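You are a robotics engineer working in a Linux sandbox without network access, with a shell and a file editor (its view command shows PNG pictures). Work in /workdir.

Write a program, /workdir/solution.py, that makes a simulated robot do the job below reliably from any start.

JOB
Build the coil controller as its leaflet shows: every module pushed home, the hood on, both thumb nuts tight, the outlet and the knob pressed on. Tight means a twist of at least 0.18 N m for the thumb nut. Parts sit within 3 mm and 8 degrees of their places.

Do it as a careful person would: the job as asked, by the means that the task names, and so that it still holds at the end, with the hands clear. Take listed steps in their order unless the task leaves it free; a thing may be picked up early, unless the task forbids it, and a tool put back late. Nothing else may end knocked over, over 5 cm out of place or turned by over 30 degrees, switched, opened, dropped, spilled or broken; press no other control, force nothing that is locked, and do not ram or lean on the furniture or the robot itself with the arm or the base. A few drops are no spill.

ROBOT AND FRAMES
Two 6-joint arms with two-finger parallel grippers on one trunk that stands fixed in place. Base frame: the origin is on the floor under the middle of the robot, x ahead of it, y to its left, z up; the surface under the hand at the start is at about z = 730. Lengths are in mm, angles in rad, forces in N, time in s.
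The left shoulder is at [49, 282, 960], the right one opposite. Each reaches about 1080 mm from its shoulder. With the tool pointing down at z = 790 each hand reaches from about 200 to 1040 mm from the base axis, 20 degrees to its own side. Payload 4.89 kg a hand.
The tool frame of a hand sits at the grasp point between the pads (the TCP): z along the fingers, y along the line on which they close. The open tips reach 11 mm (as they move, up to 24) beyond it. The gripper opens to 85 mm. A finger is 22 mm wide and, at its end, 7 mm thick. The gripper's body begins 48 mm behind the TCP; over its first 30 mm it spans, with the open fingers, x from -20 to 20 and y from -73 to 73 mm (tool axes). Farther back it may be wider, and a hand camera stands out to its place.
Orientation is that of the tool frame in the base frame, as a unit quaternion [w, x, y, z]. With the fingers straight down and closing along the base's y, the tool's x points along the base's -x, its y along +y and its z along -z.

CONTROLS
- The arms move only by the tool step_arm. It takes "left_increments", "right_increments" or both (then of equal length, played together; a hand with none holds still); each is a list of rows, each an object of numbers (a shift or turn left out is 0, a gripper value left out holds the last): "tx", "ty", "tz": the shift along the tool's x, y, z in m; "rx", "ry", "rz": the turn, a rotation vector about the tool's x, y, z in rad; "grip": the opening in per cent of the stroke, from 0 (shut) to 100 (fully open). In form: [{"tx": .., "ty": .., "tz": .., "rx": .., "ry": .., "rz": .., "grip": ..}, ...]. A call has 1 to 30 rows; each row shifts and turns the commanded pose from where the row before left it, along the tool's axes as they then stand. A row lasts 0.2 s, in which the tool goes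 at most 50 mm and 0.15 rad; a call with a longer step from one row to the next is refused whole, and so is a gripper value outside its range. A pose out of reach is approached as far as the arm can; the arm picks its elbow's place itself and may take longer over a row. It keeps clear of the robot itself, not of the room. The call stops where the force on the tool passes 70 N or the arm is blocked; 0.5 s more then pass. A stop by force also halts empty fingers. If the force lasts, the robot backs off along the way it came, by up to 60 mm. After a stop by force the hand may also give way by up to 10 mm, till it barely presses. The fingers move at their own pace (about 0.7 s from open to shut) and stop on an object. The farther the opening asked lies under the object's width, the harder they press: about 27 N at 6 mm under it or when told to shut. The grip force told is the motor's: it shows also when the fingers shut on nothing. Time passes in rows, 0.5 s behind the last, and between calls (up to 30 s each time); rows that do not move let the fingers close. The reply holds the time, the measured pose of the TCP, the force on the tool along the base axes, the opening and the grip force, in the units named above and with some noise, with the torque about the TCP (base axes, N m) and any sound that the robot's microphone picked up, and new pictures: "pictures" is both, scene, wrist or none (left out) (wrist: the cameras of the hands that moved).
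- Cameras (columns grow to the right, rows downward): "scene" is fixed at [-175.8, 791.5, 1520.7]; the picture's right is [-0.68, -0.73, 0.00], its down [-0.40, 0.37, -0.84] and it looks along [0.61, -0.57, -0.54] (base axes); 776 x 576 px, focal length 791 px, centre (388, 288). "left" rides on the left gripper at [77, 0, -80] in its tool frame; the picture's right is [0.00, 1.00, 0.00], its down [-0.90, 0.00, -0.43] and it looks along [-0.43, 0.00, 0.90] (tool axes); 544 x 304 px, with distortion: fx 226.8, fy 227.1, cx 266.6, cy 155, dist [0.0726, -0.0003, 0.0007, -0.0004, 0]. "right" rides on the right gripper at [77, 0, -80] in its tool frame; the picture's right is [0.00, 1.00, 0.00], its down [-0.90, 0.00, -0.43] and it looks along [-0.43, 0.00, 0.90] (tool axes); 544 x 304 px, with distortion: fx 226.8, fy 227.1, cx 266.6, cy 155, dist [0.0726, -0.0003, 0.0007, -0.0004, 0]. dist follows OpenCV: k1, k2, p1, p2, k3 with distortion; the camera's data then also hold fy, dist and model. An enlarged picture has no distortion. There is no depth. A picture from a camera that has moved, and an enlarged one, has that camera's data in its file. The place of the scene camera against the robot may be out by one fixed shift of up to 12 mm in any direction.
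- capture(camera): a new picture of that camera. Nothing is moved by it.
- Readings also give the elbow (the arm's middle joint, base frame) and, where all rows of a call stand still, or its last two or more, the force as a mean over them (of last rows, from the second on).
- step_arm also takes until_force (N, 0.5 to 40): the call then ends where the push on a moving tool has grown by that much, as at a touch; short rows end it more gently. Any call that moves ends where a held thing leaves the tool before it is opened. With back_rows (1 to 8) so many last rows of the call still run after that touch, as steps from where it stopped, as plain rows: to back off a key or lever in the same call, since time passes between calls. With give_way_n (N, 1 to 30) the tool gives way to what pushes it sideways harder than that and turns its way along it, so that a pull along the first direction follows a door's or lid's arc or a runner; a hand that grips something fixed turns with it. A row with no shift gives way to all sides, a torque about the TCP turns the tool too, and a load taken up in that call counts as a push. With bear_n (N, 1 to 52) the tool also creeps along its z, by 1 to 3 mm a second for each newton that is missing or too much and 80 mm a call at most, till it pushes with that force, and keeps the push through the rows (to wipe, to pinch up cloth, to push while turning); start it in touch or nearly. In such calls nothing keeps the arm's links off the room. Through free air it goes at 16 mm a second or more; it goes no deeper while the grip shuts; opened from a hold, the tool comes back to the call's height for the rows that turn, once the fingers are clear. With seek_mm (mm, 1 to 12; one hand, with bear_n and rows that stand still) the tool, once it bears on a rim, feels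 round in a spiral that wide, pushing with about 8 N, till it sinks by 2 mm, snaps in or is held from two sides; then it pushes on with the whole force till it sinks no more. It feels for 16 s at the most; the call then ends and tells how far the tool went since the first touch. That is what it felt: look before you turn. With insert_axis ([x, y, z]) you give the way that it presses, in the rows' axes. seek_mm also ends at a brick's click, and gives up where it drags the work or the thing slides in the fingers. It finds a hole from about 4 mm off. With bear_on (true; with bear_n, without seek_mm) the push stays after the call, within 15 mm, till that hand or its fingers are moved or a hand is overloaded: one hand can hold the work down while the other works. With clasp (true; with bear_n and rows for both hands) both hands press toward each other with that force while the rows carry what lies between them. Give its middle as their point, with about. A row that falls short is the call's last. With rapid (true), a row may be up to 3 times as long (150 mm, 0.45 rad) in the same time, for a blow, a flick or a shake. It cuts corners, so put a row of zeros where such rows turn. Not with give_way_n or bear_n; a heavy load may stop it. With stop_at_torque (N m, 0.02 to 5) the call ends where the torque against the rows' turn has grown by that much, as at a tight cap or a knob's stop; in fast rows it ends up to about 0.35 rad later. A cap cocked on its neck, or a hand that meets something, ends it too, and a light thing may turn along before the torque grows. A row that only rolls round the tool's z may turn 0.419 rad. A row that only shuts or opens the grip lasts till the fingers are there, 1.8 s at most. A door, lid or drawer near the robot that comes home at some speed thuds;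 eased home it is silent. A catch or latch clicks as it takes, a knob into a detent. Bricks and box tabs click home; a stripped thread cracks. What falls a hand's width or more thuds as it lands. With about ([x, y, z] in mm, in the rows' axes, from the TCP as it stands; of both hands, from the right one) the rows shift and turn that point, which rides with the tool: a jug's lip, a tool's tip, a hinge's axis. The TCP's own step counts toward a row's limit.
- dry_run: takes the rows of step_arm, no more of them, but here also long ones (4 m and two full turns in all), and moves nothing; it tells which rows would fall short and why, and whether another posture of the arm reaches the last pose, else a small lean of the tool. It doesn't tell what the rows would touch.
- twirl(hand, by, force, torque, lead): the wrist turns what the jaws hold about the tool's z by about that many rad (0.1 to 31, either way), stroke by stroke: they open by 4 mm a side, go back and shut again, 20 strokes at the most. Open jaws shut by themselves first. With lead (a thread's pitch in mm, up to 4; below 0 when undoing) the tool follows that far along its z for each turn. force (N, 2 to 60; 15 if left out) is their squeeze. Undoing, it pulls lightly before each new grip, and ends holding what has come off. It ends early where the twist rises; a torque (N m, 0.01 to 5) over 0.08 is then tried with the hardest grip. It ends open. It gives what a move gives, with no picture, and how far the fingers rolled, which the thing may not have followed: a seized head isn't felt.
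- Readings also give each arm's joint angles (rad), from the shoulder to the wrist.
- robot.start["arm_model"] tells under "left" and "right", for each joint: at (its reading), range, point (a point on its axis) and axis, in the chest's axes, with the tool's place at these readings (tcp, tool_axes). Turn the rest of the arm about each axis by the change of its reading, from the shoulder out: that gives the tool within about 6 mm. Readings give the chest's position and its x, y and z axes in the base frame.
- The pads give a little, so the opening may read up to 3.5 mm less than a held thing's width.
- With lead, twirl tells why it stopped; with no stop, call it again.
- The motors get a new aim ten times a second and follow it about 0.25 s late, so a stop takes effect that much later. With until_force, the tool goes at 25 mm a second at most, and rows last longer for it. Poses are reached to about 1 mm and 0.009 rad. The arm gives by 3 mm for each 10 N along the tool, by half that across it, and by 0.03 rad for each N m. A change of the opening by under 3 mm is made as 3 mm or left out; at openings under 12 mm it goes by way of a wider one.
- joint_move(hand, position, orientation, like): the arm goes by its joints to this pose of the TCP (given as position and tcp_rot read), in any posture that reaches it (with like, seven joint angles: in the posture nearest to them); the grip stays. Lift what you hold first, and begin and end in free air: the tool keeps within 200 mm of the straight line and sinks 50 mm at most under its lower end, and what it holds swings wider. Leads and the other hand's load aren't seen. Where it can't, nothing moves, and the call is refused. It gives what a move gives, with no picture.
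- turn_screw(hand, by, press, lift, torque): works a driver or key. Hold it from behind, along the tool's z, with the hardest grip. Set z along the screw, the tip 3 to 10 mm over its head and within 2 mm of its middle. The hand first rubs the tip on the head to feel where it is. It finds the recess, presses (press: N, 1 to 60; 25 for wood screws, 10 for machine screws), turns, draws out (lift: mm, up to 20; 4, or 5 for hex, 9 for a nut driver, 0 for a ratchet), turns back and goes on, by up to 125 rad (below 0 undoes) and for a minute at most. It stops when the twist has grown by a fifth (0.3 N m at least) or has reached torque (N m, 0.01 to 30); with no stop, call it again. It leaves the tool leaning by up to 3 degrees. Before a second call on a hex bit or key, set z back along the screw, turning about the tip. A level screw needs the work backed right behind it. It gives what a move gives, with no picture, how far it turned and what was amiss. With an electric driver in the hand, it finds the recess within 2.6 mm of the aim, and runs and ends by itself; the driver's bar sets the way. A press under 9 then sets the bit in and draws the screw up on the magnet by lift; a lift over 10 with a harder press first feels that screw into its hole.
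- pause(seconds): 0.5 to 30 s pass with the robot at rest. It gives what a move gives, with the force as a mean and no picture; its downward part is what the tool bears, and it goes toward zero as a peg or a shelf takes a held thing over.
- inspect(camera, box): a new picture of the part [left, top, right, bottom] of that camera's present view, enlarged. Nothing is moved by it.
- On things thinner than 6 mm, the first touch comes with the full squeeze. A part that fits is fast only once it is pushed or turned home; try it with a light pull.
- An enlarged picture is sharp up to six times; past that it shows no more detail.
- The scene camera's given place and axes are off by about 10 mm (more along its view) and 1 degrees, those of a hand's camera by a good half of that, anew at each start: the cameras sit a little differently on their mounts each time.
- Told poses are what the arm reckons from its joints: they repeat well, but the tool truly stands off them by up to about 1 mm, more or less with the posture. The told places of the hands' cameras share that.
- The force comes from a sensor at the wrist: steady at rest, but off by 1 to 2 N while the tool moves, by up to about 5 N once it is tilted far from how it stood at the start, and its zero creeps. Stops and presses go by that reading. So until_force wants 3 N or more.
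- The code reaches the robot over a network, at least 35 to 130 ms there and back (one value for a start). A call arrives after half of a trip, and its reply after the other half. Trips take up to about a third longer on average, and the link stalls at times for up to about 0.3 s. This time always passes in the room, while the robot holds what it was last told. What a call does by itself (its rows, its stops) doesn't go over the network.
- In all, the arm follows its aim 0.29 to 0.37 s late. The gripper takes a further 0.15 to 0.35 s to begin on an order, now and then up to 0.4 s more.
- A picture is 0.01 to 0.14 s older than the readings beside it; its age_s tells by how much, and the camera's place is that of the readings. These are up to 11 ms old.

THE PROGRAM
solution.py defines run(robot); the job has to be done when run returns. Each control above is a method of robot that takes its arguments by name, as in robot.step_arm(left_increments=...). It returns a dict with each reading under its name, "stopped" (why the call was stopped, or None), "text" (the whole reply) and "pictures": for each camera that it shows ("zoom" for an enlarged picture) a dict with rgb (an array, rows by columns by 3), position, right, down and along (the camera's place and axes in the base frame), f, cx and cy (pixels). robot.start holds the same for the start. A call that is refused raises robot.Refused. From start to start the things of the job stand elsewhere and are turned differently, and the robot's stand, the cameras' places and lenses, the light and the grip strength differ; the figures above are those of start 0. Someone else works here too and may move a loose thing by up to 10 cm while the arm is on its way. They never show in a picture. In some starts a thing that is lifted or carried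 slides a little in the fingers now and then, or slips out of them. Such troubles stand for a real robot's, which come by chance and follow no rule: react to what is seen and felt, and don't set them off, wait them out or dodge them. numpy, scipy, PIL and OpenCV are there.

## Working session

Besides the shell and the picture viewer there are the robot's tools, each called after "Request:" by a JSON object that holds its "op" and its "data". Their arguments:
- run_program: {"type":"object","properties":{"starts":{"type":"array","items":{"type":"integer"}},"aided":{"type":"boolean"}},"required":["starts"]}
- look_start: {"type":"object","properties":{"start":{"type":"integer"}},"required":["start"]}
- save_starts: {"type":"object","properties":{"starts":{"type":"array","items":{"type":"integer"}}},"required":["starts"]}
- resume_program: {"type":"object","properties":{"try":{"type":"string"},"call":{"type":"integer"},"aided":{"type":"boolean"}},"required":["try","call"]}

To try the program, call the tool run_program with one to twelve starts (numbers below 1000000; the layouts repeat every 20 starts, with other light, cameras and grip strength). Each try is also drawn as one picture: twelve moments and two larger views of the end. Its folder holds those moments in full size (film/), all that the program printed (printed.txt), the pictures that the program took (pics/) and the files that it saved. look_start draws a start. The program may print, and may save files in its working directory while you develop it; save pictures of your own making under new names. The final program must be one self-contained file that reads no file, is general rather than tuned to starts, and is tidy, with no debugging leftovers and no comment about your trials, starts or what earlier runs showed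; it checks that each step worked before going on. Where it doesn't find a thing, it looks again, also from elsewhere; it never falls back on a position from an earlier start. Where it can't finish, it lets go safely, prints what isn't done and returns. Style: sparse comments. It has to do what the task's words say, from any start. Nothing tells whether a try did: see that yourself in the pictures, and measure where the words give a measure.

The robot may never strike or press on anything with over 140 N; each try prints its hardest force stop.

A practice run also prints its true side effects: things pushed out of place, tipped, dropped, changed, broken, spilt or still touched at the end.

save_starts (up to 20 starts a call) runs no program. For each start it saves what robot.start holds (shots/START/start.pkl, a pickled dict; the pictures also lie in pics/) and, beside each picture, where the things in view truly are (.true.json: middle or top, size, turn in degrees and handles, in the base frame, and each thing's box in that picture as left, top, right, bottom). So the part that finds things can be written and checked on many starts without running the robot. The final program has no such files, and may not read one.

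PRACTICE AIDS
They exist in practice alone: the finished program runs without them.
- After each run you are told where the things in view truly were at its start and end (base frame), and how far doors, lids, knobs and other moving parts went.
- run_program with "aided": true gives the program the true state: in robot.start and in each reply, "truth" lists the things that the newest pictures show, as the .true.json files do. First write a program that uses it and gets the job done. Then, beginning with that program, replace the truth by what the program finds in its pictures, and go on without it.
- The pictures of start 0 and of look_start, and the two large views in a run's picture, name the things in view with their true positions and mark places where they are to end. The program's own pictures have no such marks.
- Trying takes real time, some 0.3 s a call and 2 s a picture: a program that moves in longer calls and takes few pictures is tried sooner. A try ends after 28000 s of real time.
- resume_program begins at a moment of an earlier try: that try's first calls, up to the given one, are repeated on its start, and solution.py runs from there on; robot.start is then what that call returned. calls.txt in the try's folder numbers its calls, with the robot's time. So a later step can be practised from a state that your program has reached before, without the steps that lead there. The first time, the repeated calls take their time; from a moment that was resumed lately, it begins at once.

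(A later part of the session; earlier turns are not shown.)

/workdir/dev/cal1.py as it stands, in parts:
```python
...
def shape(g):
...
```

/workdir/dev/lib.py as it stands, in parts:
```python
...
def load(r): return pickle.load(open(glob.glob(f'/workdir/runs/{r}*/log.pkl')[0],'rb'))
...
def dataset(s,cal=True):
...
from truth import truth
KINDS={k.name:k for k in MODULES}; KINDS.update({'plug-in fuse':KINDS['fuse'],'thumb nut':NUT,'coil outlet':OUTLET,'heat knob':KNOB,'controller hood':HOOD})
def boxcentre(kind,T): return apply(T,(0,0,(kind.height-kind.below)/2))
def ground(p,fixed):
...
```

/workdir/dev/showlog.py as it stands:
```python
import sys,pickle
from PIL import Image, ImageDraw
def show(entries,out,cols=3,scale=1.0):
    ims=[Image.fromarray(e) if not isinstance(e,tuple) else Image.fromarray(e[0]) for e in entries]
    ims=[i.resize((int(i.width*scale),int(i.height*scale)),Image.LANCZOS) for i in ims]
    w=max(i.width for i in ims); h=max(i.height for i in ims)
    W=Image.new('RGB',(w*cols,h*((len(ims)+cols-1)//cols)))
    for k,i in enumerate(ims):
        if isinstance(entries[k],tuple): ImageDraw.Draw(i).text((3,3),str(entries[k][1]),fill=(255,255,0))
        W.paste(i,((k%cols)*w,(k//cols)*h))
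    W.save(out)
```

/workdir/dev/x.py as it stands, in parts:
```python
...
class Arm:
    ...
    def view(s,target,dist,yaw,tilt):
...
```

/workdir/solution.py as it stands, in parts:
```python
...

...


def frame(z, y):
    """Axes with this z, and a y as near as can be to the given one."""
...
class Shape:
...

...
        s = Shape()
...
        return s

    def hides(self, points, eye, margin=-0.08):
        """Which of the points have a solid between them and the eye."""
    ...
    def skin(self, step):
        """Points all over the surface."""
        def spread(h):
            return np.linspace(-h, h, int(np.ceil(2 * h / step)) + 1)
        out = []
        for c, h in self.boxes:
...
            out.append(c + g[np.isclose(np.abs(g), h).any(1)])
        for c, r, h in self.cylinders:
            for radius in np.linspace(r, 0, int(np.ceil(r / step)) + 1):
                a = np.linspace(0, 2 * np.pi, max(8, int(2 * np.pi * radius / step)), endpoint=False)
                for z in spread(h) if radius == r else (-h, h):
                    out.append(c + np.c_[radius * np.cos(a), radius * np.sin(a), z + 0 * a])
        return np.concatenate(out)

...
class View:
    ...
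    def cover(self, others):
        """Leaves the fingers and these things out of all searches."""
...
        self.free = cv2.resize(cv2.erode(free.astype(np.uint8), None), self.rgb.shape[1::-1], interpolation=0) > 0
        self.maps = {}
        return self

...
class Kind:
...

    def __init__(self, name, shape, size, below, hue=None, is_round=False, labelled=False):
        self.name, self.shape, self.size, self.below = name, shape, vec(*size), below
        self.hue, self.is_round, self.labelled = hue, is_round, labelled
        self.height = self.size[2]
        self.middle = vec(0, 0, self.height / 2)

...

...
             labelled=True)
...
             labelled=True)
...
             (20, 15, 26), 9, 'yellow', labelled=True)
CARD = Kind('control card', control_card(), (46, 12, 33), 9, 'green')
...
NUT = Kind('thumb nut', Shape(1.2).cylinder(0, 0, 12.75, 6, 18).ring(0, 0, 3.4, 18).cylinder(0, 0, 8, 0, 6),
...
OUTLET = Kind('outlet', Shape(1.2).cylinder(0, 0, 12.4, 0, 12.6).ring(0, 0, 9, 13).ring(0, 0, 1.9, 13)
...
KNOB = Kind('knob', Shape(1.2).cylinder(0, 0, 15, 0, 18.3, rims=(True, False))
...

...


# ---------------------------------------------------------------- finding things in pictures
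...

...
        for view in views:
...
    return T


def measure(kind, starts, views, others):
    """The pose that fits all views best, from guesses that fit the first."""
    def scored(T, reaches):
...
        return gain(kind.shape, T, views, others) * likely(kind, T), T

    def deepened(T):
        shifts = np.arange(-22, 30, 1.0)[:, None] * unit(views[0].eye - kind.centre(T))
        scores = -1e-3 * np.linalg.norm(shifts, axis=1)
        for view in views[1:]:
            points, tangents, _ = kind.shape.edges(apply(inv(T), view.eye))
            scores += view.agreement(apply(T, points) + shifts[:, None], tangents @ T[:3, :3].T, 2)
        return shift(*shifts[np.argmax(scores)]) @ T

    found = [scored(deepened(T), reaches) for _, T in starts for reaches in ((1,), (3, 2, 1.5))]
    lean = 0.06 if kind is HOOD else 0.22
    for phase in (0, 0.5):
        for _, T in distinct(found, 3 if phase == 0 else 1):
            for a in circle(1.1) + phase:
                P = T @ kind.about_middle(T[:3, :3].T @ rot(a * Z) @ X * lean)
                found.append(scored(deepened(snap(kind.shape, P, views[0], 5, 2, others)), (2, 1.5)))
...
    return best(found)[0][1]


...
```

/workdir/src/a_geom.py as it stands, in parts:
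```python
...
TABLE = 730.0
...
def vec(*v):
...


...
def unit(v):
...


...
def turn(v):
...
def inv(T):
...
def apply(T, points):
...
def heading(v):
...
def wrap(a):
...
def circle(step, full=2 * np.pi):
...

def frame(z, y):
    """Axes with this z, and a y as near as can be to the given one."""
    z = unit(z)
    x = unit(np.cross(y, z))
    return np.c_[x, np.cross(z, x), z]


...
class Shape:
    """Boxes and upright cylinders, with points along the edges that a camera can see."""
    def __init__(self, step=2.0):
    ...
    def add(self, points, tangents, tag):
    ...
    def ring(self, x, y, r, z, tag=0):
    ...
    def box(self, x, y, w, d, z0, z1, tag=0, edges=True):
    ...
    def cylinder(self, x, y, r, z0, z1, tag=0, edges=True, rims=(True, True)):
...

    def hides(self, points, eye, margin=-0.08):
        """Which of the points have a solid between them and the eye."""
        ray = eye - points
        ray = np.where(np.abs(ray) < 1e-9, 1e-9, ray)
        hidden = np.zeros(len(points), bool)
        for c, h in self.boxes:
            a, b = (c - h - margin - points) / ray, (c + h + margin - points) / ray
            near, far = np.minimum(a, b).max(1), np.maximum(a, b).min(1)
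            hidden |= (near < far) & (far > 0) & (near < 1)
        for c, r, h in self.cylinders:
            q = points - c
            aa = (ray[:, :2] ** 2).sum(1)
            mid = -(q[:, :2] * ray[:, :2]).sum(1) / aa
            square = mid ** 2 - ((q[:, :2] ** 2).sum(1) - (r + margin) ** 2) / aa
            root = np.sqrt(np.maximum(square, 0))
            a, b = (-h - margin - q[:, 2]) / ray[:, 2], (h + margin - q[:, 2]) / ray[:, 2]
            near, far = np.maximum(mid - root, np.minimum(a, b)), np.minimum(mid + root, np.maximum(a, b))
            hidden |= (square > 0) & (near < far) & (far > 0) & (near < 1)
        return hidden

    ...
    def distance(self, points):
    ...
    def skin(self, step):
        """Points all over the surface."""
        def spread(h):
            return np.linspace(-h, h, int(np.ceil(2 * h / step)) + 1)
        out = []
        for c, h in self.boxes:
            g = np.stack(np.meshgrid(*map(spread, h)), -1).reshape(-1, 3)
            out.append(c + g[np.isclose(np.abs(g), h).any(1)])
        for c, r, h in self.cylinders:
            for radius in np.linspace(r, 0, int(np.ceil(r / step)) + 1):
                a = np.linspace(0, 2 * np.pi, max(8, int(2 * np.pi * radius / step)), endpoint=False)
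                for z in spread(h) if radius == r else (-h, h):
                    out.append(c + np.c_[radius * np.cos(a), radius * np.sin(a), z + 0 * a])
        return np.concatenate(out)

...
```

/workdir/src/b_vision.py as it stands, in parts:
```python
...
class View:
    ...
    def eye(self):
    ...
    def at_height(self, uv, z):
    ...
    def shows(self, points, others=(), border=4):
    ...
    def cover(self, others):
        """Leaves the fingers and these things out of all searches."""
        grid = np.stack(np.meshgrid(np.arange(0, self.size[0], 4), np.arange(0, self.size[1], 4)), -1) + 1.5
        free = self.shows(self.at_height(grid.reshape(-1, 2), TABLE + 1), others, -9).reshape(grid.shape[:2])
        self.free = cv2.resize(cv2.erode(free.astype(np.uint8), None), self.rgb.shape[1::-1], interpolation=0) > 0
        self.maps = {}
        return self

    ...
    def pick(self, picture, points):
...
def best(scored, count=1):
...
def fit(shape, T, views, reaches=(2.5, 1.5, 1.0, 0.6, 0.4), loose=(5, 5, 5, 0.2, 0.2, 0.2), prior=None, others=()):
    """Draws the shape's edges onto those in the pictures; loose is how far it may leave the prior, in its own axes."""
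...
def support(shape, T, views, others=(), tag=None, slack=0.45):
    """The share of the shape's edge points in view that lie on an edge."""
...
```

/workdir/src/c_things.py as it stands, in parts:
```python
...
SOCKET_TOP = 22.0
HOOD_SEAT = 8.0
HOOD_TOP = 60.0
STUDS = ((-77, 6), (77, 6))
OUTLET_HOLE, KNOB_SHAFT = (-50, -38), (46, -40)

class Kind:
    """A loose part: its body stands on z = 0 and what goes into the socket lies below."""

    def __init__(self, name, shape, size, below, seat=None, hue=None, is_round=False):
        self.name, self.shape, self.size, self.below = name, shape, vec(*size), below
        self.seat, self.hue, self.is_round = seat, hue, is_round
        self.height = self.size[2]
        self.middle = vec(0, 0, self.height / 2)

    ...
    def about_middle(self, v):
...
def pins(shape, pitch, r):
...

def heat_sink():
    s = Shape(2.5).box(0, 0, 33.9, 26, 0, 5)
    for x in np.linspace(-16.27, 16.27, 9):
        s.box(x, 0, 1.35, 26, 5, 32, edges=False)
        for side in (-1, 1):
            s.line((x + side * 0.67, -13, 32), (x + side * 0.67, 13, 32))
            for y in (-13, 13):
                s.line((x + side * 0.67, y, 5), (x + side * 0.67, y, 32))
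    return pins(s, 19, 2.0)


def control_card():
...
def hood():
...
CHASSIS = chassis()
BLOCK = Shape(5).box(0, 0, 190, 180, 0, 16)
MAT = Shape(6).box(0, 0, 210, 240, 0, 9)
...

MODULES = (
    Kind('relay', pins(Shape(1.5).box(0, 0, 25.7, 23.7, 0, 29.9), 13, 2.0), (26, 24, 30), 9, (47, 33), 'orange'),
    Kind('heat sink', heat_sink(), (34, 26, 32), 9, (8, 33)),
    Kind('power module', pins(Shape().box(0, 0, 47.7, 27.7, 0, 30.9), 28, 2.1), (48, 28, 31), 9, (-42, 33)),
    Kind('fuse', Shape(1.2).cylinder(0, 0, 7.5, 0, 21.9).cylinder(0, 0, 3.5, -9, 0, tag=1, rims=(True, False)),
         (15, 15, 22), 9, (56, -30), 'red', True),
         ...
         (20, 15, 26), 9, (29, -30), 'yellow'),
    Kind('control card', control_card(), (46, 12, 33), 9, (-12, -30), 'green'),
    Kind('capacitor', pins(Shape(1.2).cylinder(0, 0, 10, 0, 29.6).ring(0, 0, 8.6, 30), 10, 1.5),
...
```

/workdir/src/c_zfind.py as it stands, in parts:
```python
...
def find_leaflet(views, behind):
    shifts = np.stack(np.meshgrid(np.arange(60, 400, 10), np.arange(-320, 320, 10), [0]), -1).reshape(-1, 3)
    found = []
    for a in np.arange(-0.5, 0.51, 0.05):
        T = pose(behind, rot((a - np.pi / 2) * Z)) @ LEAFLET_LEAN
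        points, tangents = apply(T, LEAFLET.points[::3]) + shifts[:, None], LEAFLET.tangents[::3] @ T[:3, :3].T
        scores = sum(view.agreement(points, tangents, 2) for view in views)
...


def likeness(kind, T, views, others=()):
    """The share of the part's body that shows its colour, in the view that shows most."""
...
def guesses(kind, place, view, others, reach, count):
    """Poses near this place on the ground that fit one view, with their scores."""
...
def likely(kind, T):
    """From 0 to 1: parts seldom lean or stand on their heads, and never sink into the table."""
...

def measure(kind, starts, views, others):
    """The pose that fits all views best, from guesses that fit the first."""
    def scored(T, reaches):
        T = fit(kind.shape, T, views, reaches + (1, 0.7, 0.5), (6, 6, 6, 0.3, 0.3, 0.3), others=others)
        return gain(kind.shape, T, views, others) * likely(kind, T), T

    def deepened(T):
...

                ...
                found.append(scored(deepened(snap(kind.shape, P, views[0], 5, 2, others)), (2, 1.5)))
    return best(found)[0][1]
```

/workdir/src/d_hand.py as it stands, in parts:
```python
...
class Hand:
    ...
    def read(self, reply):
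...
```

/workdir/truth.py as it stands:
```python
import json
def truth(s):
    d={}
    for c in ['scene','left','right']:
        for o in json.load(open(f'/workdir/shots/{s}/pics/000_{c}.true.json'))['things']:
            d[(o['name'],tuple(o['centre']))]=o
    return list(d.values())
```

View /tmp/a.png

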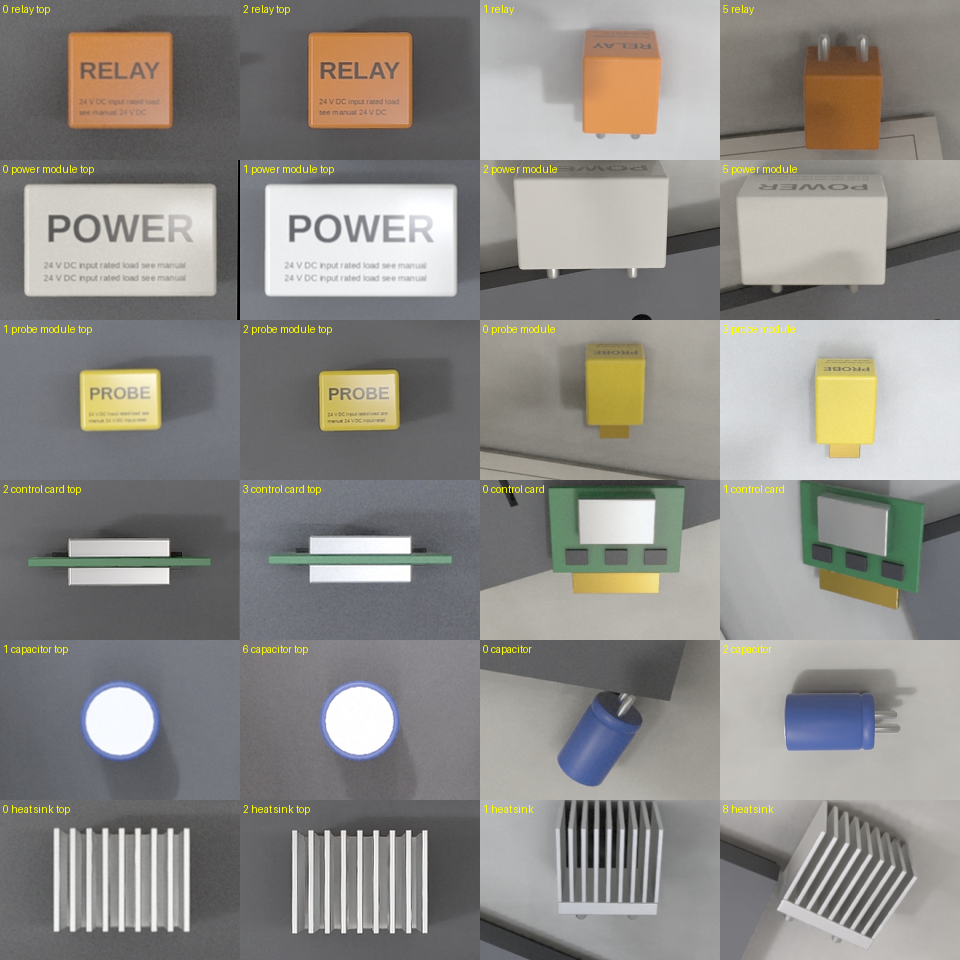

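```bash
cd /workdir && python3 - <<'E'
import re
p='src/c_things.py'; s=open(p).read()
s=s.replace('''    def __init__(self, name, shape, size, below, seat=None, hue=None, is_round=False):
        self.name, self.shape, self.size, self.below = name, shape, vec(*size), below
        self.seat, self.hue, self.is_round = seat, hue, is_round
''','''    def __init__(self, name, shape, size, below, hue=None, is_round=False, marks=None):
        self.name, self.shape, self.size, self.below = name, shape, vec(*size), below
        self.hue, self.is_round, self.marks = hue, is_round, marks
''')
s=s[:s.index('MODULES = (')]+'''RELAY = Kind('relay', pins(Shape(1.5).box(0, 0, 25.7, 23.7, 0, 29.9), 13, 2.0), (26, 24, 30), 9, 'orange',
             marks=label(26, 24, 30))
HEAT_SINK = Kind('heat sink', heat_sink(), (34, 26, 32), 9)
POWER = Kind('power module', pins(Shape().box(0, 0, 47.7, 27.7, 0, 30.9), 28, 2.1), (48, 28, 31), 9,
             marks=label(48, 28, 31))
FUSE = Kind('fuse', Shape(1.2).cylinder(0, 0, 7.5, 0, 21.9).cylinder(0, 0, 3.5, -9, 0, tag=1, rims=(True, False)),
            (15, 15, 22), 9, 'red', True)
PROBE = Kind('probe module', Shape(1.5).box(0, 0, 19.7, 14.7, 0, 25.9).box(0, 0, 11, 3.6, -9, 0, tag=1),
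             (20, 15, 26), 9, 'yellow', marks=label(20, 15, 26))
CARD = Kind('control card', control_card(), (46, 12, 33), 9, 'green',
            marks=(grid((-14, 0, 14), [2.6], (6, 7, 8)), grid((-20.5, -7, 7, 20.5), [1.1], (6, 7, 8)), Y))
CAPACITOR = Kind('capacitor', pins(Shape(1.2).cylinder(0, 0, 10, 0, 29.6).ring(0, 0, 8.6, 30), 10, 1.5),
                 (20, 20, 30), 9, 'blue', True)
HOOD = Kind('hood', hood(), (180, 130, 80), 0, 'slate')
NUT = Kind('thumb nut', Shape(1.2).cylinder(0, 0, 12.75, 6, 18).ring(0, 0, 3.4, 18).cylinder(0, 0, 8, 0, 6),
           (26, 26, 18), 0, 'yellow', True)
OUTLET = Kind('outlet', Shape(1.2).cylinder(0, 0, 12.4, 0, 12.6).ring(0, 0, 9, 13).ring(0, 0, 1.9, 13)
              .cylinder(0, 0, 8.7, -9, 0, rims=(True, False)), (25, 25, 13), 9, None, True)
KNOB = Kind('knob', Shape(1.2).cylinder(0, 0, 15, 0, 18.3, rims=(True, False))
            .cylinder(0, 0, 13, 18.3, 20, rims=(False, True)), (30, 30, 20), 0, None, True)

# In the leaflet's order: each part, its seat on the chassis, and how far above that it begins to engage.
PLAN = ((RELAY, (47, 33, SOCKET_TOP), 9), (HEAT_SINK, (8, 33, SOCKET_TOP), 9), (POWER, (-42, 33, SOCKET_TOP), 9),
        (FUSE, (56, -30, SOCKET_TOP), 9), (PROBE, (29, -30, SOCKET_TOP), 9), (CARD, (-12, -30, SOCKET_TOP), 9),
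        (CAPACITOR, (-54, -30, SOCKET_TOP), 9), (HOOD, (0, 0, HOOD_SEAT), 73),
        (NUT, (*STUDS[0], PANEL), 13), (NUT, (*STUDS[1], PANEL), 13),
        (OUTLET, (*OUTLET_HOLE, PANEL), 9), (KNOB, (*KNOB_SHAFT, PANEL), 13))
'''
s=s.replace("HOOD_TOP = 60.0\n","HOOD_TOP = 60.0\nPANEL = HOOD_SEAT + HOOD_TOP\n")
s=s.replace('''def heat_sink():''','''def label(w, d, z):
    """Marks that tell front from back: points on dark print, points on bare ground, and the way they face."""
    xs, ys = np.linspace(-0.36, 0.36, 30) * w, vec(0.07, 0.11, 0.15) * d
    return grid(xs, ys, [z]), grid(xs, -ys, [z]), Z


def heat_sink():''')
open(p,'w').write(s)

p='src/a_geom.py'; s=open(p).read()
s=s.replace('''def frame(z, y):''','''def grid(*axes):
    return np.stack(np.meshgrid(*axes), -1).reshape(-1, len(axes)).astype(float)


def frame(z, y):''')
s=s.replace("g = np.stack(np.meshgrid(*map(spread, h)), -1).reshape(-1, 3)","g = grid(*map(spread, h))")
s=s.replace('''    def hides(self''','''    def joined(self, other, at):
        """A new shape: this one, and the other shifted to that place."""
        s = Shape()
        for part, (x, y, z) in ((self, (0, 0, 0)), (other, at)):
            s.boxes += [(c + (x, y, z), h) for c, h in part.boxes]
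            s.cylinders += [(c + (x, y, z), r, h) for c, r, h in part.cylinders]
            s.sides += [(a + x, b + y, r, zs + z, tag) for a, b, r, zs, tag in part.sides]
            s.add(part.points + (x, y, z), part.tangents, 0)
        return s

    def hides(self''')
open(p,'w').write(s)

p='src/b_vision.py'; s=open(p).read()
s=s.replace('''        grid = np.stack(np.meshgrid(np.arange(0, self.size[0], 4), np.arange(0, self.size[1], 4)), -1) + 1.5
        free = self.shows(self.at_height(grid.reshape(-1, 2), TABLE + 1), others, -9).reshape(grid.shape[:2])
''','''        us, vs = (np.arange(0, n, 4) + 1.5 for n in self.size)
        free = self.shows(self.at_height(grid(us, vs), TABLE + 1), others, -9).reshape(len(vs), len(us))
''')
open(p,'w').write(s)

p='src/c_zfind.py'; s=open(p).read()
s=s.replace("np.stack(np.meshgrid(np.arange(60, 400, 10), np.arange(-320, 320, 10), [0]), -1).reshape(-1, 3)","grid(np.arange(60, 400, 10), np.arange(-320, 320, 10), [0])")
s=s.replace('''def measure(kind''','''def spun(kind, T, views, others):
    """The pose turned about its own axis as the pins or the print tell."""
    def contrast(P, view):
        dark, light, normal = kind.marks
        if P[:3, :3] @ normal @ unit(view.eye - apply(P, dark[0])) < 0.25:
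            return 0.0
        dark, light = apply(P, dark), apply(P, light)
        if min(view.shows(points, others).mean() for points in (dark, light)) < 0.7:
            return 0.0
        return 0.8 - view.pick(view.smooth, dark)[:, 1].mean() / (1 + view.pick(view.smooth, light)[:, 1].mean())

    if kind is CAPACITOR:
        turned = [T @ turn(a * Z) for a in circle(0.12, np.pi) - np.pi / 2]
        score, P = best((support(kind.shape, P, views, others, 1), P) for P in turned)[0]
        return P if score > max(0.3, support(kind.shape, T, views, others, 1) + 0.05) else T
    P = T @ turn(np.pi * Z)
    return P if kind.marks and sum(contrast(P, view) - contrast(T, view) for view in views) > 0.08 else T


def measure(kind''')
s=s.replace('''        T = fit(kind.shape, T, views, reaches + (1, 0.7, 0.5), (6, 6, 6, 0.3, 0.3, 0.3), others=others)
''','''        T = fit(kind.shape, T, views, reaches + (1,), (6, 6, 6, 0.3, 0.3, 0.3), others=others)
        T = fit(kind.shape, spun(kind, T, views, others), views, (0.7, 0.5), (6, 6, 6, 0.3, 0.3, 0.3), others=others)
''')
s=s.replace('''    return best(found)[0][1]''','''    found.append(scored(best(found)[0][1] @ kind.about_middle(np.pi * (Z if kind is HOOD else X)), (1,)))
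    return best(found)[0][1]''')
open(p,'w').write(s)

p='dev/lib.py'; s=open(p).read()
s=s.replace("KINDS={k.name:k for k in MODULES}","KINDS={k.name:k for k,_,_ in PLAN}")
open(p,'w').write(s)
E
cat >> /tmp/m.py <<'E'
for x in R:
    if x[1] in('relay','power module','probe module','control card','capacitor'):
        t=[o for o in truth(x[0]) if o['name']==x[1]][0]; T=x[9]
        print(x[0],x[1][:4],int(wrap(heading(T[:3,0])-np.radians(t['yaw']))*57.3),'up' if x[3]<10 else round(T[2,1],1),end=' | ')
E
time python3 /tmp/m.py; python3 -c "
from truth import truth
for s in range(20): print([(o['name'],o['centre'],o['size']) for o in truth(s) if not any(k in o['name'] for k in ('module','relay','sink','fuse','card','capac','nut','outlet','knob','controller','mat'))],end='')"
```

```text
capacitor 14 / 14 rms [0.4  0.53 0.57] sup min [0.66 0.59] mean [0.76 0.77] like [0.6 1. ] t [0.08 2.54]
coil outlet 14 / 14 rms [0.34 0.55 0.34] sup min [0.86 0.76] mean [0.89 0.82] like [0.86 1.  ] t [0.07 0.66]
control card 14 / 14 rms [0.48 0.43 0.6 ] sup min [0.47 0.78] mean [0.65 0.84] like [0.21 0.24] t [0.19 0.95]
controller hood 14 / 14 rms [0.49 0.61 0.97] sup min [0.58 0.58] mean [0.72 0.71] like [0.78 0.87] t [0.18 0.88]
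heat knob 14 / 14 rms [0.61 0.51 0.49] sup min [0.85 0.87] mean [0.9  0.91] like [1. 1.] t [0.07 0.56]
heat sink 14 / 14 rms [0.33 0.44 0.58] sup min [0.75 0.74] mean [0.84 0.82] like [1. 1.] t [0.36 1.46]
plug-in fuse 14 / 14 rms [0.48 0.61 0.83] sup min [0.73 0.59] mean [0.8  0.74] like [1. 1.] t [0.06 0.65]
power module 14 / 14 rms [0.31 0.45 0.47] sup min [0.68 0.68] mean [0.88 0.89] like [1. 1.] t [0.21 0.71]
probe module 14 / 14 rms [0.52 0.44 0.61] sup min [0.68 0.73] mean [0.85 0.82] like [1. 1.] t [0.11 0.58]
relay 14 / 14 rms [0.39 0.54 0.47] sup min [0.7  0.62] mean [0.82 0.82] like [0.98 1.  ] t [0.17 0.73]
thumb nut 28 / 28 rms [0.4  0.54 0.47] sup min [0.71 0.59] mean [0.83 0.72] like [0.73 0.84] t [0.07 0.68]
0 powe 0 up | 0 rela 0 up | 0 capa 134 0.0 | 0 cont 0 1.0 | 0 prob 0 1.0 | 1 powe 0 up | 1 rela 0 1.0 | 1 capa 89 up | 1 cont 0 0.9 | 1 prob -1 up | 2 powe 0 1.0 | 2 rela 0 up | 2 capa 13 0.0 | 2 cont 179 up | 2 prob -1 up | 3 powe 0 up | 3 rela 0 up | 3 capa 75 -0.0 | 3 cont 180 up | 3 prob 0 1.0 | 5 powe 0 1.0 | 5 rela 179 1.0 | 5 capa 14 0.0 | 5 cont -179 up | 5 prob 0 up | 6 powe 0 up | 6 rela 0 1.0 | 6 capa 90 up | 6 cont 179 up | 6 prob 0 up | 8 powe 0 up | 8 rela 0 up | 8 capa -178 0.5 | 8 cont -179 up | 8 prob 0 up | 9 powe 0 up | 9 rela 0 1.0 | 9 capa -130 -0.0 | 9 cont 0 0.9 | 9 prob 0 1.0 | 12 powe 0 up | 12 rela 0 up | 12 capa -166 -0.0 | 12 cont 179 up | 12 prob 0 1.0 | 14 powe 0 up | 14 rela 0 1.0 | 14 capa 90 up | 14 cont 0 0.9 | 14 prob 0 1.0 | 15 powe 0 up | 15 rela 0 up | 15 capa 90 up | 15 cont -179 up | 15 prob 0 1.0 | 16 powe 0 up | 16 rela 0 up | 16 capa 51 0.0 | 16 cont 179 up | 16 prob 0 1.0 | 17 powe 0 up | 17 rela 0 1.0 | 17 capa -70 -0.0 | 17 cont 179 up | 17 prob 0 1.0 | 19 powe 0 up | 19 rela -178 -1.0 | 19 capa 90 up | 19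 cont 179 up | 19 prob 0 1.0 | []
real	1m48.923s
user	3m4.663s
sys	0m1.524s
Traceback (most recent call last):
  File "<string>", line 3, in <module>
    for s in range(20): print([(o['name'],o['centre'],o['size']) for o in truth(s) if not any(k in o['name'] for k in ('module','relay','sink','fuse','card','capac','nut','outlet','knob','controller','mat'))],end='')
                                                      ~^^^^^^^^
KeyError: 'size'
```

```bash
cd /workdir && cat > /tmp/v.py <<'E'
import sys; sys.path.insert(0,'/workdir/dev')
from lib import *
ims=[]
for s in (2,3,0):
    D,C=dataset(s)
    for key,V in D.items():
        if key[0]=='control card':
            for v in V: ims.append(((255*(v.rgb/255.)**.6).astype(np.uint8),f'{s} eye {v.eye.round()} part {key[1]}'))
show(ims,'/tmp/a.png',2,.9)
for s in range(20): print([(o['name'],o['centre'],o.get('size')) for o in truth(s) if not any(k in o['name'] for k in ('module','relay','sink','fuse','card','capac','nut','outlet','knob','controller','mat'))],end='')
E
python3 /tmp/v.py
```

```text
[][('teal t-shirt', [651.0, -532.0, 774.0], None)][('teal t-shirt', [701.0, -481.0, 774.0], None)][('teal t-shirt', [701.0, -482.0, 774.0], None)][('teal t-shirt', [701.0, -482.0, 774.0], None)][('teal t-shirt', [751.0, -532.0, 774.0], None)][('teal t-shirt', [701.0, -532.0, 774.0], None)][][][('teal t-shirt', [701.0, -481.0, 774.0], None)][('teal t-shirt', [651.0, -432.0, 774.0], None)][][('teal t-shirt', [651.0, -532.0, 774.0], None)][('teal t-shirt', [701.0, -482.0, 774.0], None)][][('teal t-shirt', [701.0, -582.0, 774.0], None)][('teal t-shirt', [701.0, -482.0, 774.0], None)][('teal t-shirt', [701.0, -482.0, 774.0], None)][][('teal t-shirt', [651.0, -531.0, 774.0], None)]
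```

View /tmp/a.png

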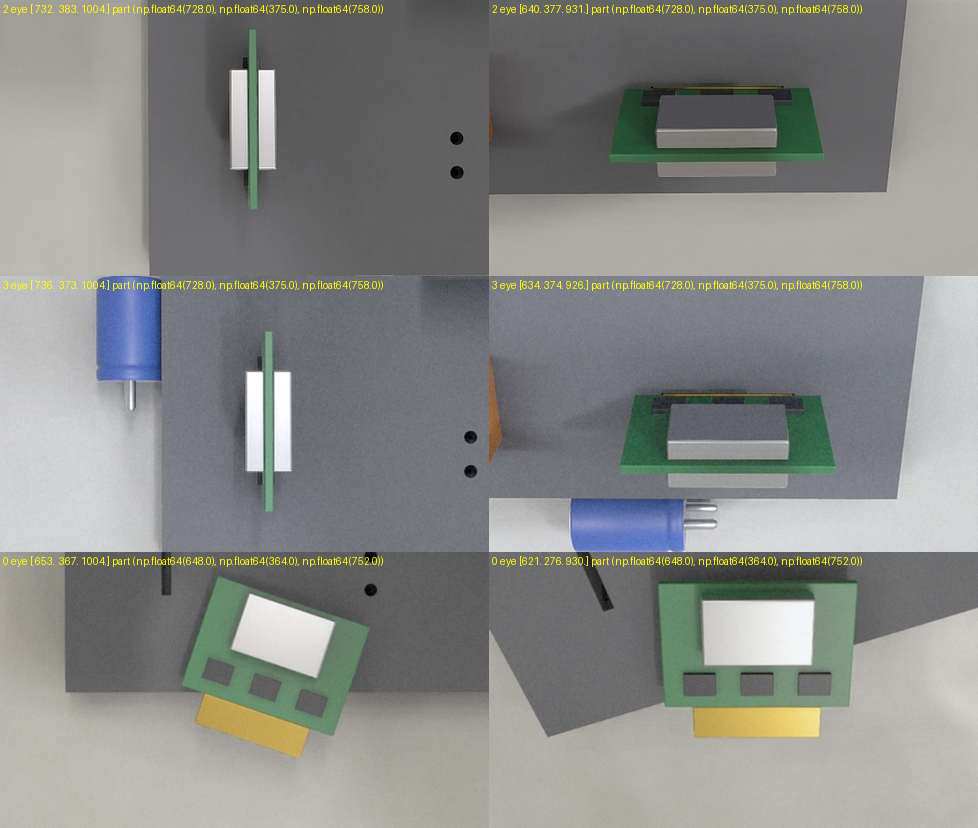

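```bash
cd /workdir && python3 - <<'E'
p='src/c_things.py'; s=open(p).read()
a=s.index('def label('); b=s.index('def heat_sink')
s=s[:a]+s[b:]
s=s.replace("marks=None","labelled=False").replace("self.marks = hue, is_round, marks","self.labelled = hue, is_round, labelled")
s=s.replace("marks=label(26, 24, 30)","labelled=True").replace("marks=label(48, 28, 31)","labelled=True").replace("marks=label(20, 15, 26)","labelled=True")
s=s.replace(""", 'green',
            marks=(grid((-14, 0, 14), [2.6], (6, 7, 8)), grid((-20.5, -7, 7, 20.5), [1.1], (6, 7, 8)), Y))""",", 'green')")
open(p,'w').write(s)
p='src/c_zfind.py'; s=open(p).read()
a=s.index('def spun('); b=s.index('def measure(')
s=s[:a]+'''def spun(kind, T, views, others):
    """The pose turned about its own axis as the pins or the label tell."""
    if kind is CAPACITOR:
        turned = [T @ turn(a * Z) for a in circle(0.15, np.pi) - np.pi / 2]
        score, P = best((support(kind.shape, P, views, others, 1), P) for P in turned)[0]
        return P if score > max(0.3, support(kind.shape, T, views, others, 1) + 0.05) else T
    if kind.labelled:
        # The name is printed on the back half of the top.
        name = grid(np.linspace(-0.36, 0.36, 30), (0.07, 0.11, 0.15), [1]) * kind.size
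        bands, contrast = (apply(T, name), apply(T, name * (1, -1, 1))), 0.0
        for view in views:
            if T[:3, 2] @ unit(view.eye - bands[0][0]) > 0.25 and all(view.shows(b, others).mean() > 0.7 for b in bands):
                back, front = (view.pick(view.smooth, band).mean() for band in bands)
                contrast += (front - back) / (front + back)
        return T @ turn(np.pi * Z) if contrast < -0.02 else T
    return T


'''+s[b:]
open(p,'w').write(s)
E
cat > /tmp/x.py <<'E'
import sys; sys.path.insert(0,'/workdir/dev')
from lib import *
from multiprocessing import Pool
BIG=pickle.load(open('/tmp/big.pkl','rb'))
def one(s):
    D,C=dataset(s); Lf,B,Mt=BIG[s]; fixed=[(BLOCK,B),(MAT,Mt),(CHASSIS,C)]; out=[]
    for key,V in D.items():
        if isinstance(key[1],str) or 'hood' in key[0]: continue
        p=V[0].at_height(V[0].size/2,key[1][2]); g=ground(p,fixed)
        others=[(sh,T) for sh,T in fixed if sh.distance(apply(inv(T),g[None]))[0]<60]
        for kind in (HEAT_SINK,POWER,KNOB,OUTLET,NUT,PROBE,KINDS[key[0]]):
            true=kind is KINDS[key[0]]
            if kind.hue and not true and key[0] not in('control card','thumb nut','probe module'): continue
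            G=guesses(kind,g,V[0],others,20,8)
            T=measure(kind,G,V,others)
            out.append((kind.name,true,key[0],G[0][0],min(support(kind.shape,T,[v],others) for v in V),likeness(kind,T,V,others),likely(kind,T)))
    return out
R=sum(Pool(2).map(one,[0,1,5,8,14,19]),[])
for n in sorted({r[0] for r in R}):
    t=[r for r in R if r[0]==n and r[1]]; f=[r for r in R if r[0]==n and not r[1] and r[5]>.5]
    print(n,'true min',np.min([r[3:] for r in t],0).round(2),'false',[(r[2][-6:],*np.round(r[3:],2).tolist()) for r in sorted(f,key=lambda r:-r[4])[:4]])
E
time python3 /tmp/x.py
```

```text
capacitor true min [0.57 0.69 0.6  0.98] false []
control card true min [0.56 0.53 0.23 0.82] false []
fuse true min [0.6  0.59 1.   0.99] false []
heat sink true min [0.55 0.74 1.   1.  ] false [('mb nut', 0.29, 0.62, 1.0, 0.04), ('module', 0.37, 0.48, 1.0, 0.34), ('module', 0.39, 0.47, 0.58, 0.99), ('module', 0.36, 0.47, 1.0, 0.99)]
knob true min [0.68 0.85 1.   0.99] false [('t sink', 0.58, 0.72, 1.0, 1.0), ('t sink', 0.55, 0.68, 1.0, 0.98), ('t sink', 0.57, 0.61, 1.0, 0.98), ('t sink', 0.55, 0.6, 1.0, 0.98)]
outlet true min [0.6  0.76 0.86 0.98] false [('t sink', 0.53, 0.68, 1.0, 0.94), ('t sink', 0.54, 0.64, 1.0, 0.97), ('module', 0.59, 0.62, 1.0, 0.96), ('t sink', 0.54, 0.6, 1.0, 0.97)]
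power module true min [0.65 0.68 1.   0.95] false [('mb nut', 0.34, 0.71, 1.0, 0.11), ('l card', 0.54, 0.65, 0.77, 0.75), ('acitor', 0.28, 0.63, 1.0, 0.09), ('l card', 0.46, 0.53, 1.0, 0.95)]
probe module true min [0.65 0.77 1.   0.98] false [('mb nut', 0.51, 0.35, 0.95, 0.87), ('mb nut', 0.51, 0.34, 0.92, 0.61), ('mb nut', 0.5, 0.34, 1.0, 0.99), ('mb nut', 0.53, 0.33, 0.95, 0.78)]
relay true min [0.6  0.62 1.   0.92] false []
thumb nut true min [0.58 0.59 0.83 0.97] false [('module', 0.49, 0.68, 0.95, 0.99), ('module', 0.43, 0.51, 0.95, 0.99), ('module', 0.51, 0.42, 1.0, 0.99), ('module', 0.4, 0.38, 0.86, 0.98)]
real	3m23.853s
user	6m42.385s
sys	0m0.594s
```

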